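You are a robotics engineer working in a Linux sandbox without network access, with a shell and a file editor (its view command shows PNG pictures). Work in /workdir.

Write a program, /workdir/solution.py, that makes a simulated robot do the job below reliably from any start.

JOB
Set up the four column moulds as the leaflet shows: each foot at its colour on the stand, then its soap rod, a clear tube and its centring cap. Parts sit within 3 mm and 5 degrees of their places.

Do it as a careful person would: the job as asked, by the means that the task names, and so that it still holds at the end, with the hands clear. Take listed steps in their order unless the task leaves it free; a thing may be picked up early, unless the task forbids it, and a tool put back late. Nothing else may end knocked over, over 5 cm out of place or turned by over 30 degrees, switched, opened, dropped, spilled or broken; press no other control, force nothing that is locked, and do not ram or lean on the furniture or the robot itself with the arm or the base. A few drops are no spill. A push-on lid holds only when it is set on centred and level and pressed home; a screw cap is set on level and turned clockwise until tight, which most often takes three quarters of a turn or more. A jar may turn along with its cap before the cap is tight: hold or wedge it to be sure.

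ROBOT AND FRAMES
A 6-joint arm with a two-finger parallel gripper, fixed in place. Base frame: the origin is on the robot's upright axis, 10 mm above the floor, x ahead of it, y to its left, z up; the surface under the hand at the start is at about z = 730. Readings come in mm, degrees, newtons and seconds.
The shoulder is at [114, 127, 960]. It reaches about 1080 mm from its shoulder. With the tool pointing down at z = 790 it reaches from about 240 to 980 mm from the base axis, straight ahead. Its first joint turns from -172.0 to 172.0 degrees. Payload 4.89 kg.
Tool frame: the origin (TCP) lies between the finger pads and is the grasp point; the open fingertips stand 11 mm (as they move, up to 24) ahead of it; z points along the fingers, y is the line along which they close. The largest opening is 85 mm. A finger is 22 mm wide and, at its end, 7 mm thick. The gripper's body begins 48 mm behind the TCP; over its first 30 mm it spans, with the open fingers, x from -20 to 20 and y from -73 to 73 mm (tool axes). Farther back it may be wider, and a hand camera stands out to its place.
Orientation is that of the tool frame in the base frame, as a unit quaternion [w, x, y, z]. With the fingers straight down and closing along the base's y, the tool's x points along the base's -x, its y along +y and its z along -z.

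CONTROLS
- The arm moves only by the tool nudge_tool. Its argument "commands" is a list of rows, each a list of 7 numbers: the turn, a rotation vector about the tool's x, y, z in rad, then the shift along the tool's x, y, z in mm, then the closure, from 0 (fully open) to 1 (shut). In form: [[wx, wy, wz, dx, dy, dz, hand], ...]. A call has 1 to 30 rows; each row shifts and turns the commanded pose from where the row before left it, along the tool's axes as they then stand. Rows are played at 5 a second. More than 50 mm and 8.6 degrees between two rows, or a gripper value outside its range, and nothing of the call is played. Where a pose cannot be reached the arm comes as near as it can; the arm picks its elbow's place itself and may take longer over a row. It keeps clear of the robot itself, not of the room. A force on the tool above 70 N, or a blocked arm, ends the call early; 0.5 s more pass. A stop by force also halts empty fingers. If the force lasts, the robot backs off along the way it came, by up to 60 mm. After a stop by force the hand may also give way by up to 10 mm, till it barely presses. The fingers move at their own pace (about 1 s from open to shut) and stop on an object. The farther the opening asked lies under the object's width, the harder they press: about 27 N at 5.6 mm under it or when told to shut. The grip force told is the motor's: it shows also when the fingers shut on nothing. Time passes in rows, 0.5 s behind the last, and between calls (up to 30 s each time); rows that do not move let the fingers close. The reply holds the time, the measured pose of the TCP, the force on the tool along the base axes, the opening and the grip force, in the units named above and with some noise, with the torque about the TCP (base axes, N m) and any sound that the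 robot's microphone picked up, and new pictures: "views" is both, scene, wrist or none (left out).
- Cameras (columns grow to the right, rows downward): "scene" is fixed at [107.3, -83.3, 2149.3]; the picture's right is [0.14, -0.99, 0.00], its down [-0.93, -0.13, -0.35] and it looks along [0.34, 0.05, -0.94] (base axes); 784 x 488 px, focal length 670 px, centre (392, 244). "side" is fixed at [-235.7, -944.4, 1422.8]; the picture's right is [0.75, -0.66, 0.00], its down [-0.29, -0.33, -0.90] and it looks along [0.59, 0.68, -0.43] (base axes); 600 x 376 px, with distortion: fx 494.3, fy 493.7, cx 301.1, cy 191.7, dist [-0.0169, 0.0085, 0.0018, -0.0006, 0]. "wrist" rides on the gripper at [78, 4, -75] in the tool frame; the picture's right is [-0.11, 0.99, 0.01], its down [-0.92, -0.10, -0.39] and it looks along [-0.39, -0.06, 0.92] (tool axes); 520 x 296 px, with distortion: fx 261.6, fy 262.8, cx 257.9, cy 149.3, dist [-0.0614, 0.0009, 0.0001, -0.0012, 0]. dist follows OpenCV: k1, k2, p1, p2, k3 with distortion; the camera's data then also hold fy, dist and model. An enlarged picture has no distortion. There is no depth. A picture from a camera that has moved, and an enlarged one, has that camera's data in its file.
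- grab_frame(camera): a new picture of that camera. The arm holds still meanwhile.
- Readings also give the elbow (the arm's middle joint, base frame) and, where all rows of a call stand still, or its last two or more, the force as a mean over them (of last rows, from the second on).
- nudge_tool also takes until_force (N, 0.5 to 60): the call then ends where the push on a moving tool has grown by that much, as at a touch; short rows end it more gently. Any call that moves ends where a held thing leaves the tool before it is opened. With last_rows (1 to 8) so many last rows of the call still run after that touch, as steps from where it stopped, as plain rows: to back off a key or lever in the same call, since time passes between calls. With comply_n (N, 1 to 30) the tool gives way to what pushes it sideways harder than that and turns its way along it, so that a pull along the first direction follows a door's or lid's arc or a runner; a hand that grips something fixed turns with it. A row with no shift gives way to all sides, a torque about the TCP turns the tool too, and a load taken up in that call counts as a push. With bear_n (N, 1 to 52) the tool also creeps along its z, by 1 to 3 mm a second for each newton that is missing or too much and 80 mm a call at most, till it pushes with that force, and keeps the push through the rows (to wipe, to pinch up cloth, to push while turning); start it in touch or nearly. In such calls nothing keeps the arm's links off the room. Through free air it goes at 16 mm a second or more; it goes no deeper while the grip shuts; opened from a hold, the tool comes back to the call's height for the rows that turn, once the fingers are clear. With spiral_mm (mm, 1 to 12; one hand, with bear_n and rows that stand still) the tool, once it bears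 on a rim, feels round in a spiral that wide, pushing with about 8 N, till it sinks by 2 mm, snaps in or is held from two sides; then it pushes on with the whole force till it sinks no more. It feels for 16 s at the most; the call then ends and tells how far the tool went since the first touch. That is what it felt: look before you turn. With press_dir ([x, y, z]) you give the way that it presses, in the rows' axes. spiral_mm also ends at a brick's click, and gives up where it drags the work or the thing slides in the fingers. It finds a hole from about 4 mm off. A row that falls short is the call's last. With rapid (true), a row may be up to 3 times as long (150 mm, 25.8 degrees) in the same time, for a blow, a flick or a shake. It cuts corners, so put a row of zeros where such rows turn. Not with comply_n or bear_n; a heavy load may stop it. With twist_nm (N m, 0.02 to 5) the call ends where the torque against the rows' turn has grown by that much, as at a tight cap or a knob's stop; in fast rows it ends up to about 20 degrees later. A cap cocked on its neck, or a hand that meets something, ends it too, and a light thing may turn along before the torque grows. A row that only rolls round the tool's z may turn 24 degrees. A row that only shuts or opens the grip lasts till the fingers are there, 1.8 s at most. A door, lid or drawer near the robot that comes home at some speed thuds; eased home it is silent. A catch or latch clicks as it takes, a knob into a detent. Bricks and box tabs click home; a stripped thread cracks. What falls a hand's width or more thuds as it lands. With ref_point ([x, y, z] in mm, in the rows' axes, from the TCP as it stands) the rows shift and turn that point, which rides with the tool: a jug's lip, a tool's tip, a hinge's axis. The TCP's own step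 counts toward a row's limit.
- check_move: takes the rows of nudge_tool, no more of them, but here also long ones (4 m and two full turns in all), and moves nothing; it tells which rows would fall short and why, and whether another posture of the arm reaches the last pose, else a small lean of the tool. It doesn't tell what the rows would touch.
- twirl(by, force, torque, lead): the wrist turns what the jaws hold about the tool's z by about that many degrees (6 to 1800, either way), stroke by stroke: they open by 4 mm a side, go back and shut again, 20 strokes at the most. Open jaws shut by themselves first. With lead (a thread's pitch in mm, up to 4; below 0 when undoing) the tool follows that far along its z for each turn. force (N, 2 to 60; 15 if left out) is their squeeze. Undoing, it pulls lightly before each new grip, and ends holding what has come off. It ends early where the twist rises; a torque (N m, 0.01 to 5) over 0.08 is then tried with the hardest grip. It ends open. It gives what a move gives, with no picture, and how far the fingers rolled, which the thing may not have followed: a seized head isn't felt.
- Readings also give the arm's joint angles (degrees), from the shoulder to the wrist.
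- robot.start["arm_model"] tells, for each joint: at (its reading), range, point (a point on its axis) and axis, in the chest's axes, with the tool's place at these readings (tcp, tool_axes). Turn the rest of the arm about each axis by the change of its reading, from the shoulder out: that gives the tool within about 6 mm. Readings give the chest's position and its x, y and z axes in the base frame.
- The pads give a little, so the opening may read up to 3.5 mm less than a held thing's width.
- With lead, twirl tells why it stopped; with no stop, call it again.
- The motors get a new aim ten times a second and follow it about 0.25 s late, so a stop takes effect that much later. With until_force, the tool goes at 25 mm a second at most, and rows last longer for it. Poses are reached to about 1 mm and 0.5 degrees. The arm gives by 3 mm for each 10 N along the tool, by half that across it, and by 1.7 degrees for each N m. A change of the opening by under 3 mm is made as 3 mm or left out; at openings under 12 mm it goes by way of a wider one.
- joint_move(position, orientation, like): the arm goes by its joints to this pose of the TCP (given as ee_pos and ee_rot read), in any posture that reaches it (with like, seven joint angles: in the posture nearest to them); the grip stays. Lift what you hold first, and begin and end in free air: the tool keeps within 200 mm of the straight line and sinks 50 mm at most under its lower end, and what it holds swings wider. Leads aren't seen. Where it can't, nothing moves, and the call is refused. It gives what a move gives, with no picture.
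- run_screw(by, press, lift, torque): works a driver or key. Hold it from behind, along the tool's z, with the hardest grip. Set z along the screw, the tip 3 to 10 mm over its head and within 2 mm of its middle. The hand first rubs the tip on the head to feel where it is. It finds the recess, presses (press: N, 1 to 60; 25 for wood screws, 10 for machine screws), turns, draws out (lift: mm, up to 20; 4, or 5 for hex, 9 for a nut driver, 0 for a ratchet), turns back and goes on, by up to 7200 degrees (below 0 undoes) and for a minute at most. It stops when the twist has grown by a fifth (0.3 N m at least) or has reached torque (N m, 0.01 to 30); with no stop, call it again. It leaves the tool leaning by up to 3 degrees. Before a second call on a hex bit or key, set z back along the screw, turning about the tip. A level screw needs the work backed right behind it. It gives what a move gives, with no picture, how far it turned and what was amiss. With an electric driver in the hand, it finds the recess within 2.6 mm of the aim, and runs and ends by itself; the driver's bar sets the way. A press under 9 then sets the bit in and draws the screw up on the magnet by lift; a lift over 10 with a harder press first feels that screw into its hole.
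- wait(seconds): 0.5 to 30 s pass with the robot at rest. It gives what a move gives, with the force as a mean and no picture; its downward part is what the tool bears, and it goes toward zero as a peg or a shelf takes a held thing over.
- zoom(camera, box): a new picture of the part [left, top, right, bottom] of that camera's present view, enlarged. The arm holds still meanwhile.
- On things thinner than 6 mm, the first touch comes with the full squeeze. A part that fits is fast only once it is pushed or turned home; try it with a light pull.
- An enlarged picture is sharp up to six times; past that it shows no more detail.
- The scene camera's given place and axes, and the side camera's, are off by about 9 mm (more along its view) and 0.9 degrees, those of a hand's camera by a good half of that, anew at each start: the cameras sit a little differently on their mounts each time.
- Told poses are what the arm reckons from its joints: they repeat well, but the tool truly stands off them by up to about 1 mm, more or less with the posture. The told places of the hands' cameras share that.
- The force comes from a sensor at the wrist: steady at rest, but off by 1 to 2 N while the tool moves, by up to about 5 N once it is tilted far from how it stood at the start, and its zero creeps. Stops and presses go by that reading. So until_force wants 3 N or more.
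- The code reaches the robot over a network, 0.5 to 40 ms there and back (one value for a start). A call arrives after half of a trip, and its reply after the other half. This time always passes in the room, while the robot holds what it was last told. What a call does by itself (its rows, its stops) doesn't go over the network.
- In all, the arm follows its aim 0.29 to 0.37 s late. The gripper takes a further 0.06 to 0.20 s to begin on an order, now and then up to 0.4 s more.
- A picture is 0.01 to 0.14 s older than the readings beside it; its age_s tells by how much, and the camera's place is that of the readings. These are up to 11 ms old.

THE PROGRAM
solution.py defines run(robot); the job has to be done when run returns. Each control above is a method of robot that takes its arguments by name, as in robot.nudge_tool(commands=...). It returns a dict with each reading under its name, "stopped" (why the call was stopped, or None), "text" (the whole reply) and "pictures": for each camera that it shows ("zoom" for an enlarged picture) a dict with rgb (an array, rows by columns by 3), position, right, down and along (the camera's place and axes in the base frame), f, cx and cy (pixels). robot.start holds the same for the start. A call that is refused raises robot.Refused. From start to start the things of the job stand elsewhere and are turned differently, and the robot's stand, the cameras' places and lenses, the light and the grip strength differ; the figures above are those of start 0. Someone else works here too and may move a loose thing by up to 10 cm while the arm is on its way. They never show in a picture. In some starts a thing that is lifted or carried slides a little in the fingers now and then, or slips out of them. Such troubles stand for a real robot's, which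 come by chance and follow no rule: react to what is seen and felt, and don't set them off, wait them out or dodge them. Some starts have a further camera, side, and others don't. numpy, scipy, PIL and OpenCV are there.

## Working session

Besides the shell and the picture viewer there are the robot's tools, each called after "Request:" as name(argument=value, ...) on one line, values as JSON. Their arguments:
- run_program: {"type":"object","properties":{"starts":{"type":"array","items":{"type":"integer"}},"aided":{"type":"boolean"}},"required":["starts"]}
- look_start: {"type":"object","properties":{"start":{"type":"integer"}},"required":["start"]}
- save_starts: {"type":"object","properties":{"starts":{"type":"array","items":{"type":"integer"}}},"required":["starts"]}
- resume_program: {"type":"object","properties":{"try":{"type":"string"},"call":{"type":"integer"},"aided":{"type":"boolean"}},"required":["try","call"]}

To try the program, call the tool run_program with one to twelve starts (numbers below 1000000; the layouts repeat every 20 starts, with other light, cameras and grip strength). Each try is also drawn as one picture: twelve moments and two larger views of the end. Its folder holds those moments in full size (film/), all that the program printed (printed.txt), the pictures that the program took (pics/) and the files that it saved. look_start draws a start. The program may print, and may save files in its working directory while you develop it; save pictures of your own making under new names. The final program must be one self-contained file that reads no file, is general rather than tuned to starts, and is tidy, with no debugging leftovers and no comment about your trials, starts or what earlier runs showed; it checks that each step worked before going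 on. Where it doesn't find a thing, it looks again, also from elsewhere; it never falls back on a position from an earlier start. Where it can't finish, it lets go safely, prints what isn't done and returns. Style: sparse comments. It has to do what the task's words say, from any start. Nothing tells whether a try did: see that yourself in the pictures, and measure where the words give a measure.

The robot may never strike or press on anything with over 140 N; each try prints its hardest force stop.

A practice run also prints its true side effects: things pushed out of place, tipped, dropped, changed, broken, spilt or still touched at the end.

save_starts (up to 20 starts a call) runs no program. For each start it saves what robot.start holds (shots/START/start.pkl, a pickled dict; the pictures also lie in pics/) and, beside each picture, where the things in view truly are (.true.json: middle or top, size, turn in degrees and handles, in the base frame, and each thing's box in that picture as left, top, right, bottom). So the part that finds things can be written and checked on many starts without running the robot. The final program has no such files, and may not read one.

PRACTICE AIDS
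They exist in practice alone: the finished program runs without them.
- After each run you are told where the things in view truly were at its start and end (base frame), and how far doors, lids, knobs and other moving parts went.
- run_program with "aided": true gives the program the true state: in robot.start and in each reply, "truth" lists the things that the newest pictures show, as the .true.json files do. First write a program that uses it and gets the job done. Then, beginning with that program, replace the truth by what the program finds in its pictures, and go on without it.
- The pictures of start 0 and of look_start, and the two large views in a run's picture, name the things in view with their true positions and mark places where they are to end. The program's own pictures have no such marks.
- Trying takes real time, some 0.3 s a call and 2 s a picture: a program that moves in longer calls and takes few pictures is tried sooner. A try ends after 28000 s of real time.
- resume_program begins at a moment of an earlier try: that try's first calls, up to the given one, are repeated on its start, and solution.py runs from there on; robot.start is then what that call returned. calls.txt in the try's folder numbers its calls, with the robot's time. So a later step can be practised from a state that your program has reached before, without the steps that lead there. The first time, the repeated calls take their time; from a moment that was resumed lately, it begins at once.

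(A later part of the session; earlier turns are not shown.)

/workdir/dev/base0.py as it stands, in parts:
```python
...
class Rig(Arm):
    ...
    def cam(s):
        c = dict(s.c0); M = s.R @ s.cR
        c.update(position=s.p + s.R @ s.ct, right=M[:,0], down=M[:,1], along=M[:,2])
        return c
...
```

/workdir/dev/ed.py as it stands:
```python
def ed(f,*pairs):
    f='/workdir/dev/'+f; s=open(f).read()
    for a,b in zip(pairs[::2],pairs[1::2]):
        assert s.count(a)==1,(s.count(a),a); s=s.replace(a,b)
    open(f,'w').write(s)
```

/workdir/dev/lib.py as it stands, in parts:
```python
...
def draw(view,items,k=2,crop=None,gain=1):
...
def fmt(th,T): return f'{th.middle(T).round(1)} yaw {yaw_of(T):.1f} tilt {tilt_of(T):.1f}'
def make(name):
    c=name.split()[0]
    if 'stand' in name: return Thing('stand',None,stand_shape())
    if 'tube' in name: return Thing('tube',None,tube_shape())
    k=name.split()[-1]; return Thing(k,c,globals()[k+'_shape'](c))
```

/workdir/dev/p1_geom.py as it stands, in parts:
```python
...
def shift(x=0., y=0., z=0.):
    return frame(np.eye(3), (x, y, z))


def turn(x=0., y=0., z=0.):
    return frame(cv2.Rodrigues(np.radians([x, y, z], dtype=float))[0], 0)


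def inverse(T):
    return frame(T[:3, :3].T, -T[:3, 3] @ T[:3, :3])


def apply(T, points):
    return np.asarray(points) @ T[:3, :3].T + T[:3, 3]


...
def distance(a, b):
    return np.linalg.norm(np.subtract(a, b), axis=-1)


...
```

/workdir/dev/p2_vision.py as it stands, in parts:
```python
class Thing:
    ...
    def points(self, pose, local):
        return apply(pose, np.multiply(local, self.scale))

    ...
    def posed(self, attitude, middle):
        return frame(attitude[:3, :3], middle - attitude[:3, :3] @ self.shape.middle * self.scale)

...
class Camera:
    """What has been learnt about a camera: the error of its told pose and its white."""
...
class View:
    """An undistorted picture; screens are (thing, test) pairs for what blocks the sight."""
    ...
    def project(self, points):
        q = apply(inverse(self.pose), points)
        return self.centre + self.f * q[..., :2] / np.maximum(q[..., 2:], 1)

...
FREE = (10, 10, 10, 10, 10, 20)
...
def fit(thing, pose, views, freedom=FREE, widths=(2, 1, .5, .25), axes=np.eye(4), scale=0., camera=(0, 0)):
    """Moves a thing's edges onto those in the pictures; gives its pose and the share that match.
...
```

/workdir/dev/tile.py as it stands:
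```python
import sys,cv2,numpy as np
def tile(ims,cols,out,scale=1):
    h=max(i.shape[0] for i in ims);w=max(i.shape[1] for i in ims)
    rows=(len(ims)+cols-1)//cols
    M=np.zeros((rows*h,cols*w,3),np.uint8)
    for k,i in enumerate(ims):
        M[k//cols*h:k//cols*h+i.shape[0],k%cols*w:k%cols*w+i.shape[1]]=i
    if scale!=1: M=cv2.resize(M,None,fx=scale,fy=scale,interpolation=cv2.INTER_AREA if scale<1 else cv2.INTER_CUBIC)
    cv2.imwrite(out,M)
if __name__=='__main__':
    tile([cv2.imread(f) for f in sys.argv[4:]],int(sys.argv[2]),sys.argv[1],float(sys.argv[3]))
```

View /workdir/my/t.png

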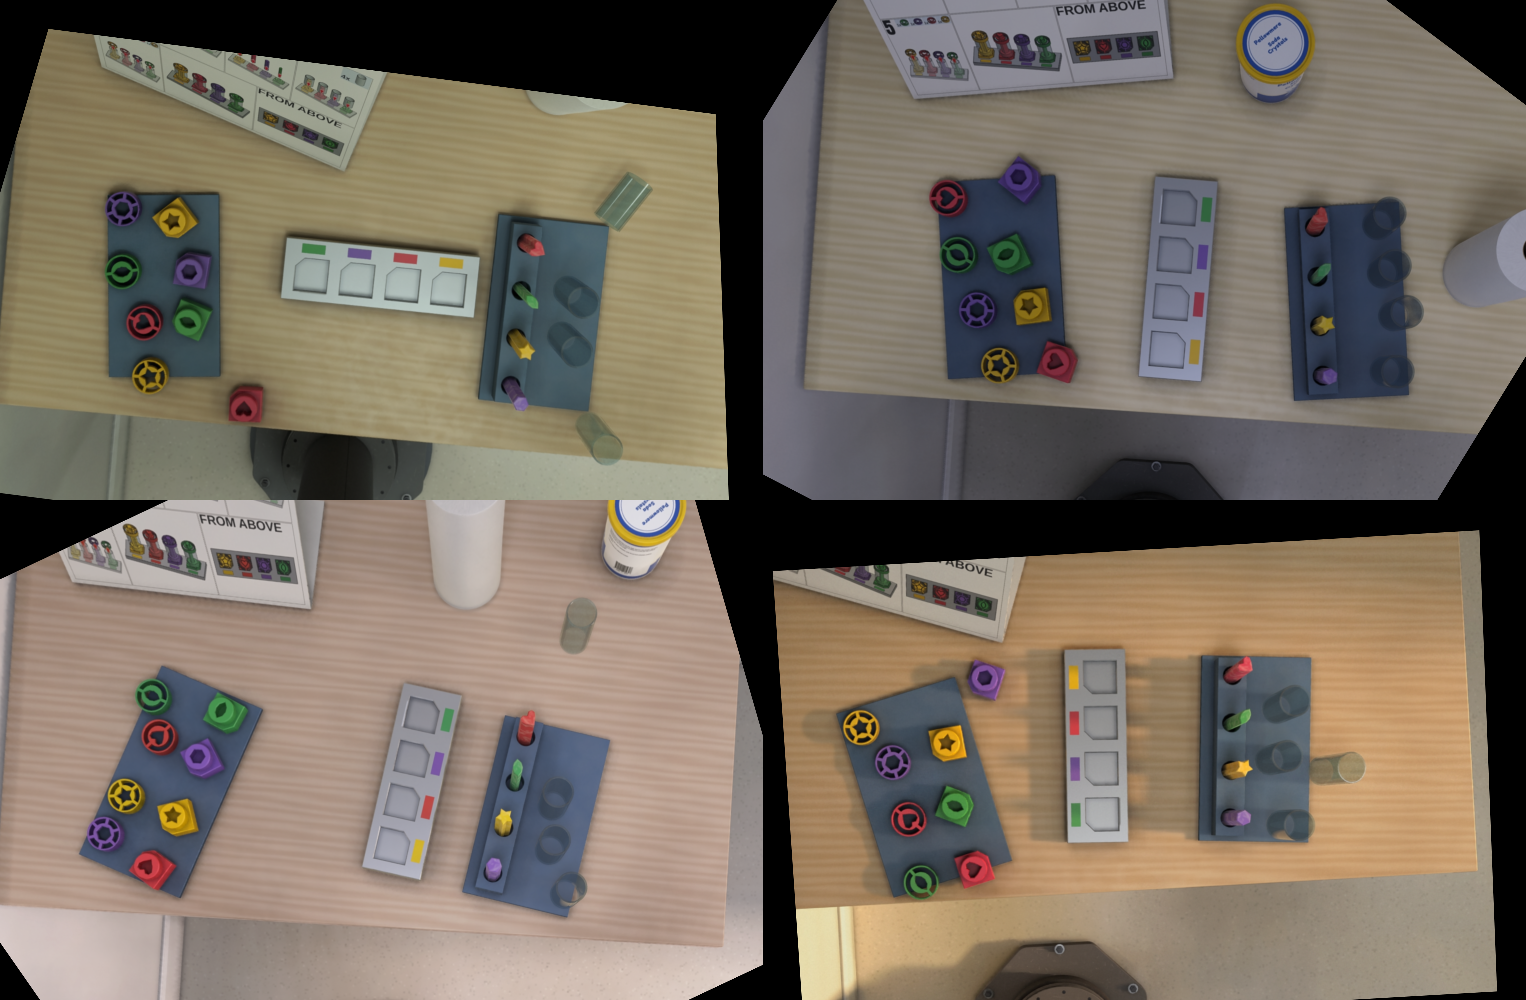

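```bash
cd /workdir
cat > dev/t5.py <<'EOF'
from lib import *
def lc(px,w):
    l=np.log(px/w+3); return np.c_[l[:,0]-l[:,1],l[:,2]-l[:,1]]
canvas=np.full((900,1000,3),255,np.uint8); BG=dict(yellow=(0,200,230),red=(0,0,255),purple=(200,0,150),green=(0,160,0))
def plot(ab,c):
    u=np.c_[400+ab[:,0]*300,250-ab[:,1]*300].astype(int).clip(0,[999,899]); canvas[u[:,1],u[:,0]]=c
for i in (8,2,10,4,7,16,18,3):
    d=pickle.load(open(f'dev/sv/{i}.pkl','rb')); cam=Camera(); v=View(d['m'],cam); t=[t for t in d['T'] if 'stand' in t['name']][0]
    th=make(t['name']); th.scale=sc=t['size'][0]/331; P=th.posed(turn(z=t['yaw']),np.array(t['centre']))
    Q,s=max((fit(th,shift(x,y)@P,[v],(10,10,20,0,0,2),(4,2,1,.5)) for x in range(-24,25,8) for y in range(-24,25,8)),key=lambda r:r[1])
    cam.error=inverse(v.told)@P@inverse(Q)@v.told
    im=cv2.GaussianBlur(v.rgb,(0,0),1); at=lambda X:(lambda u:im[u[:,1],u[:,0]].astype(float))(v.project(X).round().astype(int).clip(0,v.size-1))
    w=np.median(at(th.points(P,[(x,44,21) for x in range(-150,150,5)])),0); w/=w[1]
    print(i,round(s,2),(Q-P)[:3,3],'white',w)
    for t in d['T']:
        n=t['name']
        if n.split()[0] in BG:
            o=make(n); o.scale=sc; T=o.posed(turn(z=t['yaw']),np.array(t['centre'])); T,s=max((fit(o,shift(x,y)@T,[v],FREE,(3,2,1,.5)) for x in (-5,0,5) for y in (-5,0,5)),key=lambda r:r[1])
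            c=np.argwhere(ndimage.minimum_filter(o.shape.solid,3))[::301,::-1]*.5+.25+o.shape.low
            plot(lc(at(o.points(T,c)),w),BG[o.colour]); print(f'{n[0]}{o.kind} {s:.2f}',end=' ')
    print()
    X=np.random.rand(4000,3)*(500,900,0)+(400,-550,750); C=np.array([t['centre'] for t in d['T'] if t['name'].split()[0] in BG])
    plot(lc(at(X[(distance(X[:,None,:2],C[:,:2]).min(1)>60)&(X[:,0]<760)&(abs(apply(inverse(P),X)[:,1]+37)>15)]),w),(90,90,90))
for k in np.arange(-2,2.1,.5):
    cv2.line(canvas,(int(400+k*300),0),(int(400+k*300),900),(200,200,200) if k else 0); cv2.line(canvas,(0,int(250-k*300)),(1000,int(250-k*300)),(200,200,200) if k else 0)
cv2.imwrite('my/t.png',canvas)
EOF
python3 dev/t5.py
```

```text
8 0.53 [23.78  5.07  7.48] white [0.92 1.   1.06]
yfoot 0.46 yrod 0.43 ycap 0.57 rfoot 0.47 rrod 0.48 rcap 0.53 pfoot 0.50 prod 0.47 pcap 0.51 gfoot 0.42 grod 0.39 
2 0.59 [12.83 -1.78 -4.63] white [0.93 1.   0.98]
yfoot 0.46 yrod 0.41 ycap 0.47 rfoot 0.47 rrod 0.37 rcap 0.50 pfoot 0.50 prod 0.44 pcap 0.48 gfoot 0.49 grod 0.39 
10 0.55 [-8.42 -6.84 -7.09] white [0.97 1.   1.16]
yfoot 0.46 yrod 0.39 ycap 0.48 rfoot 0.45 rrod 0.48 rcap 0.52 pfoot 0.54 prod 0.44 pcap 0.49 gfoot 0.53 grod 0.40 
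4 0.49 [-19.67  -7.45 -19.14] white [1.   1.   1.05]
yfoot 0.51 yrod 0.39 ycap 0.46 rfoot 0.49 rrod 0.43 rcap 0.48 pfoot 0.53 prod 0.41 pcap 0.46 gfoot 0.53 grod 0.46 
7 0.49 [-2.51 -8.85  1.17] white [0.98 1.   0.96]
yfoot 0.50 yrod 0.44 ycap 0.49 rfoot 0.44 rrod 0.46 rcap 0.53 pfoot 0.55 prod 0.48 pcap 0.49 gfoot 0.48 grod 0.42 
16 0.52 [12.62 -0.4  -7.45] white [1.08 1.   1.07]
yfoot 0.51 yrod 0.44 ycap 0.49 rfoot 0.48 rrod 0.49 rcap 0.52 pfoot 0.56 prod 0.49 pcap 0.49 gfoot 0.54 grod 0.43 
18 0.54 [ -7.52   9.36 -28.13] white [1.   1.   0.99]
yfoot 0.43 yrod 0.40 ycap 0.46 rfoot 0.45 rrod 0.38 rcap 0.54 pfoot 0.41 prod 0.44 pcap 0.51 gfoot 0.50 grod 0.42 
3 0.5 [ 7.15  6.91 -0.75] white [1.   1.   1.08]
yfoot 0.42 yrod 0.45 ycap 0.47 rfoot 0.47 rrod 0.41 rcap 0.57 pfoot 0.49 prod 0.46 pcap 0.49 gfoot 0.49 grod 0.48 
```

View /workdir/my/t.png

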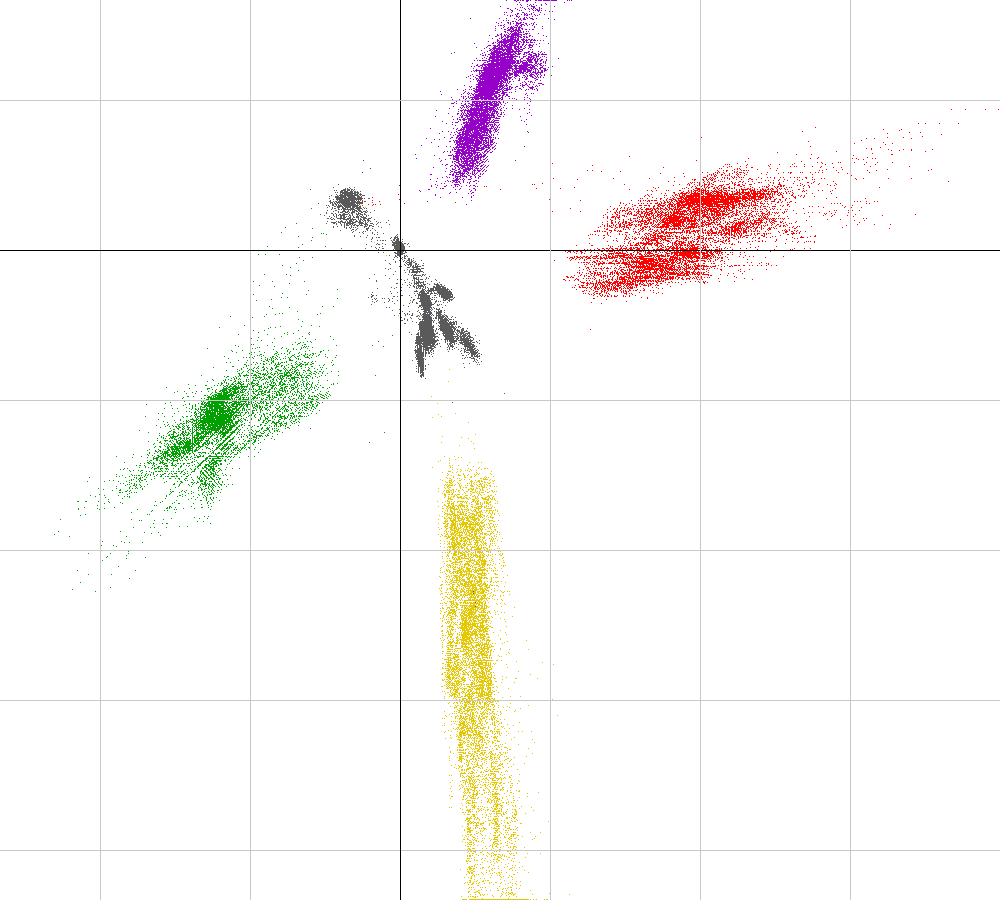

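```bash
cd /workdir && ls -la dev && cat dev/p1_geom.py
```

```text
total 37868
drwxr-xr-x 3 agent agent     4096 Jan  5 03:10 .
drwxr-xr-x 8 agent agent     4096 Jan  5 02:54 ..
-rw-r--r-- 1 agent agent     3373 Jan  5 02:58 base0.py
-rw-r--r-- 1 agent agent     2300 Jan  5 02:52 cal0.py
-rw-r--r-- 1 agent agent      252 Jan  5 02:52 cal8.pkl
-rw-r--r-- 1 agent agent 29018871 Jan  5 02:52 d8.pkl
-rw-r--r-- 1 agent agent  9665428 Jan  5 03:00 e8.pkl
-rw-r--r-- 1 agent agent      191 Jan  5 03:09 ed.py
-rw-r--r-- 1 agent agent     2665 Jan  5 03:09 fit8.pkl
-rw-r--r-- 1 agent agent      733 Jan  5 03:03 hand0.py
-rw-r--r-- 1 agent agent     1283 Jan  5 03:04 lib.py
-rw-r--r-- 1 agent agent     8175 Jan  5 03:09 p1_geom.py
-rw-r--r-- 1 agent agent     9047 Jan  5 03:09 p2_vision.py
-rw-r--r-- 1 agent agent     1253 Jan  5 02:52 rect0.py
drwxr-xr-x 2 agent agent     4096 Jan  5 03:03 sv
-rw-r--r-- 1 agent agent     1023 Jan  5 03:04 t1.py
-rw-r--r-- 1 agent agent     2929 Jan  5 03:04 t2.py
-rw-r--r-- 1 agent agent      423 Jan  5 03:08 t3.py
-rw-r--r-- 1 agent agent      706 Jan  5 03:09 t4.py
-rw-r--r-- 1 agent agent     2023 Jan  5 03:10 t5.py
-rw-r--r-- 1 agent agent      566 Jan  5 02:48 tile.py
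"""Sets up the four column moulds: all feet, then the rods, the tubes and the caps.

Lengths are in mm, angles in degrees, poses are 4x4 matrices in the base frame.
"""
import itertools
from functools import cached_property

import cv2
import numpy as np
from scipy import ndimage
from scipy.spatial.transform import Rotation

COLOURS = ('yellow', 'red', 'purple', 'green')
STEPS = ('foot', 'rod', 'tube', 'cap')
UP = np.array([0., 0., 1.])


# ---------------------------------------------------------------- poses

def unit(v):
    return v / np.maximum(np.linalg.norm(v, axis=-1, keepdims=True), 1e-9)


def wrap(angle, period=360.):
    return (angle + period / 2) % period - period / 2


def frame(axes, origin):
    T = np.eye(4)
    T[:3, :3], T[:3, 3] = axes, origin
    return T


def shift(x=0., y=0., z=0.):
    return frame(np.eye(3), (x, y, z))


def turn(x=0., y=0., z=0.):
    return frame(cv2.Rodrigues(np.radians([x, y, z], dtype=float))[0], 0)


def inverse(T):
    return frame(T[:3, :3].T, -T[:3, 3] @ T[:3, :3])


def apply(T, points):
    return np.asarray(points) @ T[:3, :3].T + T[:3, 3]


def turn_of(T):
    return Rotation.from_matrix(T[:3, :3]).as_rotvec(degrees=True)


def yaw_of(T):
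    return np.degrees(np.arctan2(T[1, 0] - T[0, 1], T[0, 0] + T[1, 1]))


def tilt_of(T):
    return np.degrees(np.arccos(np.clip(T[2, 2], -1, 1)))


def distance(a, b):
    return np.linalg.norm(np.subtract(a, b), axis=-1)


def ray_box(starts, rays, low, high):
    """The stretch of each ray that lies inside an axis-parallel box."""
    rays = np.where(abs(rays) < 1e-9, 1e-9, rays)
    a, b = (low - starts) / rays, (high - starts) / rays
    return np.minimum(a, b).max(1), np.maximum(a, b).min(1)


# ---------------------------------------------------------------- the kit, at scale 1

def polygon(radii, count, start=0.):
    a = np.radians(start + np.arange(count) * 360 / count)
    return np.resize(radii, count)[:, None] * np.c_[np.cos(a), np.sin(a)]


def mirrored(half):
    half = np.array(half, float)
    return np.vstack([half, half[-2:0:-1] * (-1, 1)])


def rectangle(width, depth):
    return np.array([(-1, -1), (1, -1), (1, 1), (-1, 1)]) * (width / 2, depth / 2)


def circle(radius):
    return polygon(radius, 48)


SECTION = {
    'yellow': polygon((14., 8.3), 10, 90),
    'red': mirrored([(0, -12), (9.2, -2.5), (13, 4.5), (11.3, 10), (5.5, 11.2), (0, 7)]),
    'purple': polygon(12.5, 6),
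    'green': mirrored([(0, -14), (6.3, -7.5), (8.1, 0), (6.3, 7.5), (0, 14)]),
}
SYMMETRY = {'yellow': 5, 'red': 1, 'purple': 6, 'green': 2}
KEYED_SQUARE = np.array([(-27., -27), (13, -27), (27, -13), (27, 27), (-27, 27)])
POCKETS = [np.array([78. * k - 117, 8.]) for k in range(4)]
LABEL_Y = -37.
STAND_TOP = 21.
MAT_TOP = 8.
SEAT_HEIGHT = {'foot': 13., 'rod': 33., 'tube': 33., 'cap': 113.}


class Wall:
    """An outline swept along (offset, z) steps: upward for a solid, downward for a hole.

    first and last tell whether the flat faces at its two ends look up (1) or down (-1).
    """

    def __init__(self, outline, profile, first, last):
        self.profile = np.array(profile, float)
        along = unit(np.roll(outline, -1, 0) - outline)
        outward = np.c_[along[:, 1], -along[:, 0]]
        before = np.roll(outward, 1, 0)
        self.outline = outline
        self.mitre = (outward + before) / (1 + (outward * before).sum(1))[:, None]
        self.rings = [np.insert(outline + d * self.mitre, 2, z, 1) for d, z in self.profile]
        slopes = [(0, first)] + [unit(np.array([dz, -dr])) for dr, dz in np.diff(self.profile, axis=0)]
        self.normals = [np.insert(outward * r, 2, z, 1) for r, z in slopes + [(0, last)]]

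    def edges(self):
        for ring, below, above in zip(self.rings, self.normals, self.normals[1:]):
            yield from zip(ring, np.roll(ring, -1, 0), below, above)
        for ring, following, normals in zip(self.rings, self.rings[1:], self.normals[1:]):
            yield from zip(ring, following, normals, np.roll(normals, 1, 0))

    def cut(self, z):
        profile = self.profile[self.profile[:, 1].argsort()]
        if profile[0, 1] < z <= profile[-1, 1]:
            return self.outline + np.interp(z, profile[:, 1], profile[:, 0]) * self.mitre


class Shape:
    """Points along a part's edges, and its solid as voxels to tell what is hidden."""
    VOXEL = .5

    def __init__(self, walls, spacing=2., clear=False):
        samples = []
        for a, b, left, right in itertools.chain(*(wall.edges() for wall in walls)):
            n = max(1, round(distance(a, b) / spacing))
            samples += [(*(a + (b - a) * (i + .5) / n), *((b - a) / n), *left, *right) for i in range(n)]
        self.points, self.tangents, self.left, self.right = np.split(np.array(samples), 4, 1)
        self.sharp = (self.left * self.right).sum(1) < .93
        self.walls, self.clear = walls, clear
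        corners = np.vstack([ring for wall in walls for ring in wall.rings])
        self.low, self.high = corners.min(0), corners.max(0)
        self.middle = np.array([0, 0, self.high[2] / 2])
        self.radius = distance(corners, self.middle).max()

    @cached_property
    def solid(self):
        nx, ny, nz = ((self.high - self.low) / self.VOXEL).astype(int) + 2
        solid = np.zeros((nz, ny, nx), np.uint8)
        for k, layer in enumerate(solid):
            for wall in self.walls:
                outline = wall.cut((k + .5) * self.VOXEL)
                if outline is not None:
                    cells = ((outline - self.low[:2]) / self.VOXEL - .5) * 16
                    filled = int(wall.profile[-1, 1] > wall.profile[0, 1])
                    cv2.fillPoly(layer, [cells.round().astype(np.int32)], filled, shift=4)
        return ndimage.minimum_filter(solid, 3, mode='constant') > 0

    def hides(self, points, eye):
        rays = unit(eye - points)
        enter, leave = ray_box(points, rays, self.low, self.high)
        enter = np.maximum(enter, 1.)
        hidden = leave > enter
        reach = np.linspace(enter[hidden], leave[hidden], 40, axis=1)[..., None]
        cells = ((points[hidden, None] + reach * rays[hidden, None] - self.low) / self.VOXEL).astype(int)
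        hidden[hidden] = self.solid[cells[..., 2], cells[..., 1], cells[..., 0]].any(1)
        return hidden

    def seen_from(self, eye):
        """Indices of the points on creases and outlines that the eye sees."""
        rays = eye - self.points
        left, right = (self.left * rays).sum(1) > 0, (self.right * rays).sum(1) > 0
        index = np.flatnonzero((left != right) | (self.sharp & (left | self.clear)))
        return index if self.clear else index[~self.hides(self.points[index], eye)]


def block(outline, height, bevel):
    return Wall(outline, [(-bevel, 0), (0, bevel), (0, height - bevel), (-bevel, height)], -1, 1)


def stand_shape():
    walls = [block(rectangle(331, 104.4), STAND_TOP, 1.2)]
    for pocket in POCKETS:
        walls.append(Wall(KEYED_SQUARE + pocket, [(2.1, 21), (.6, 19.5), (.6, 13)], 1, 1))
        walls.append(Wall(rectangle(40, 16) + (pocket[0], LABEL_Y), [(0, 21.2)], -1, 1))
    return Shape(walls, 4.)


def foot_shape(colour):
    return Shape([block(KEYED_SQUARE, 20, 1.2),
                  Wall(circle(22), [(0, 20), (0, 32.5), (-1.5, 34)], 1, 1),
                  Wall(SECTION[colour], [(1.8, 34), (.6, 32.8), (.6, 20)], 1, 1)])


def rod_shape(colour):
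    return Shape([block(SECTION[colour], 108, 1.2)])


def tube_shape():
    return Shape([Wall(circle(25.6), [(0, 0), (0, 90)], -1, 1),
                  Wall(circle(22.6), [(0, 90), (0, 0)], 1, -1)], clear=True)


def cap_shape(colour):
    spokes = max(2, SYMMETRY[colour])
    spoke = rectangle(5, 9.5) + (0, 22.25)
    return Shape([Wall(circle(29), [(0, 0), (0, 16)], -1, 1),
                  Wall(circle(26.1), [(1.2, 16), (0, 14.8), (0, 1.2), (1.2, 0)], 1, -1),
                  Wall(circle(18), [(0, 10), (0, 15.8)], -1, 1),
                  Wall(SECTION[colour], [(1.7, 15.8), (.6, 14.9), (.6, 11), (1.7, 10)], 1, -1)]
                 + [Wall(spoke @ turn(z=360 * k / spokes)[:2, :2], [(0, 10.2), (0, 15.7)], -1, 1)
                    for k in range(spokes)])
```

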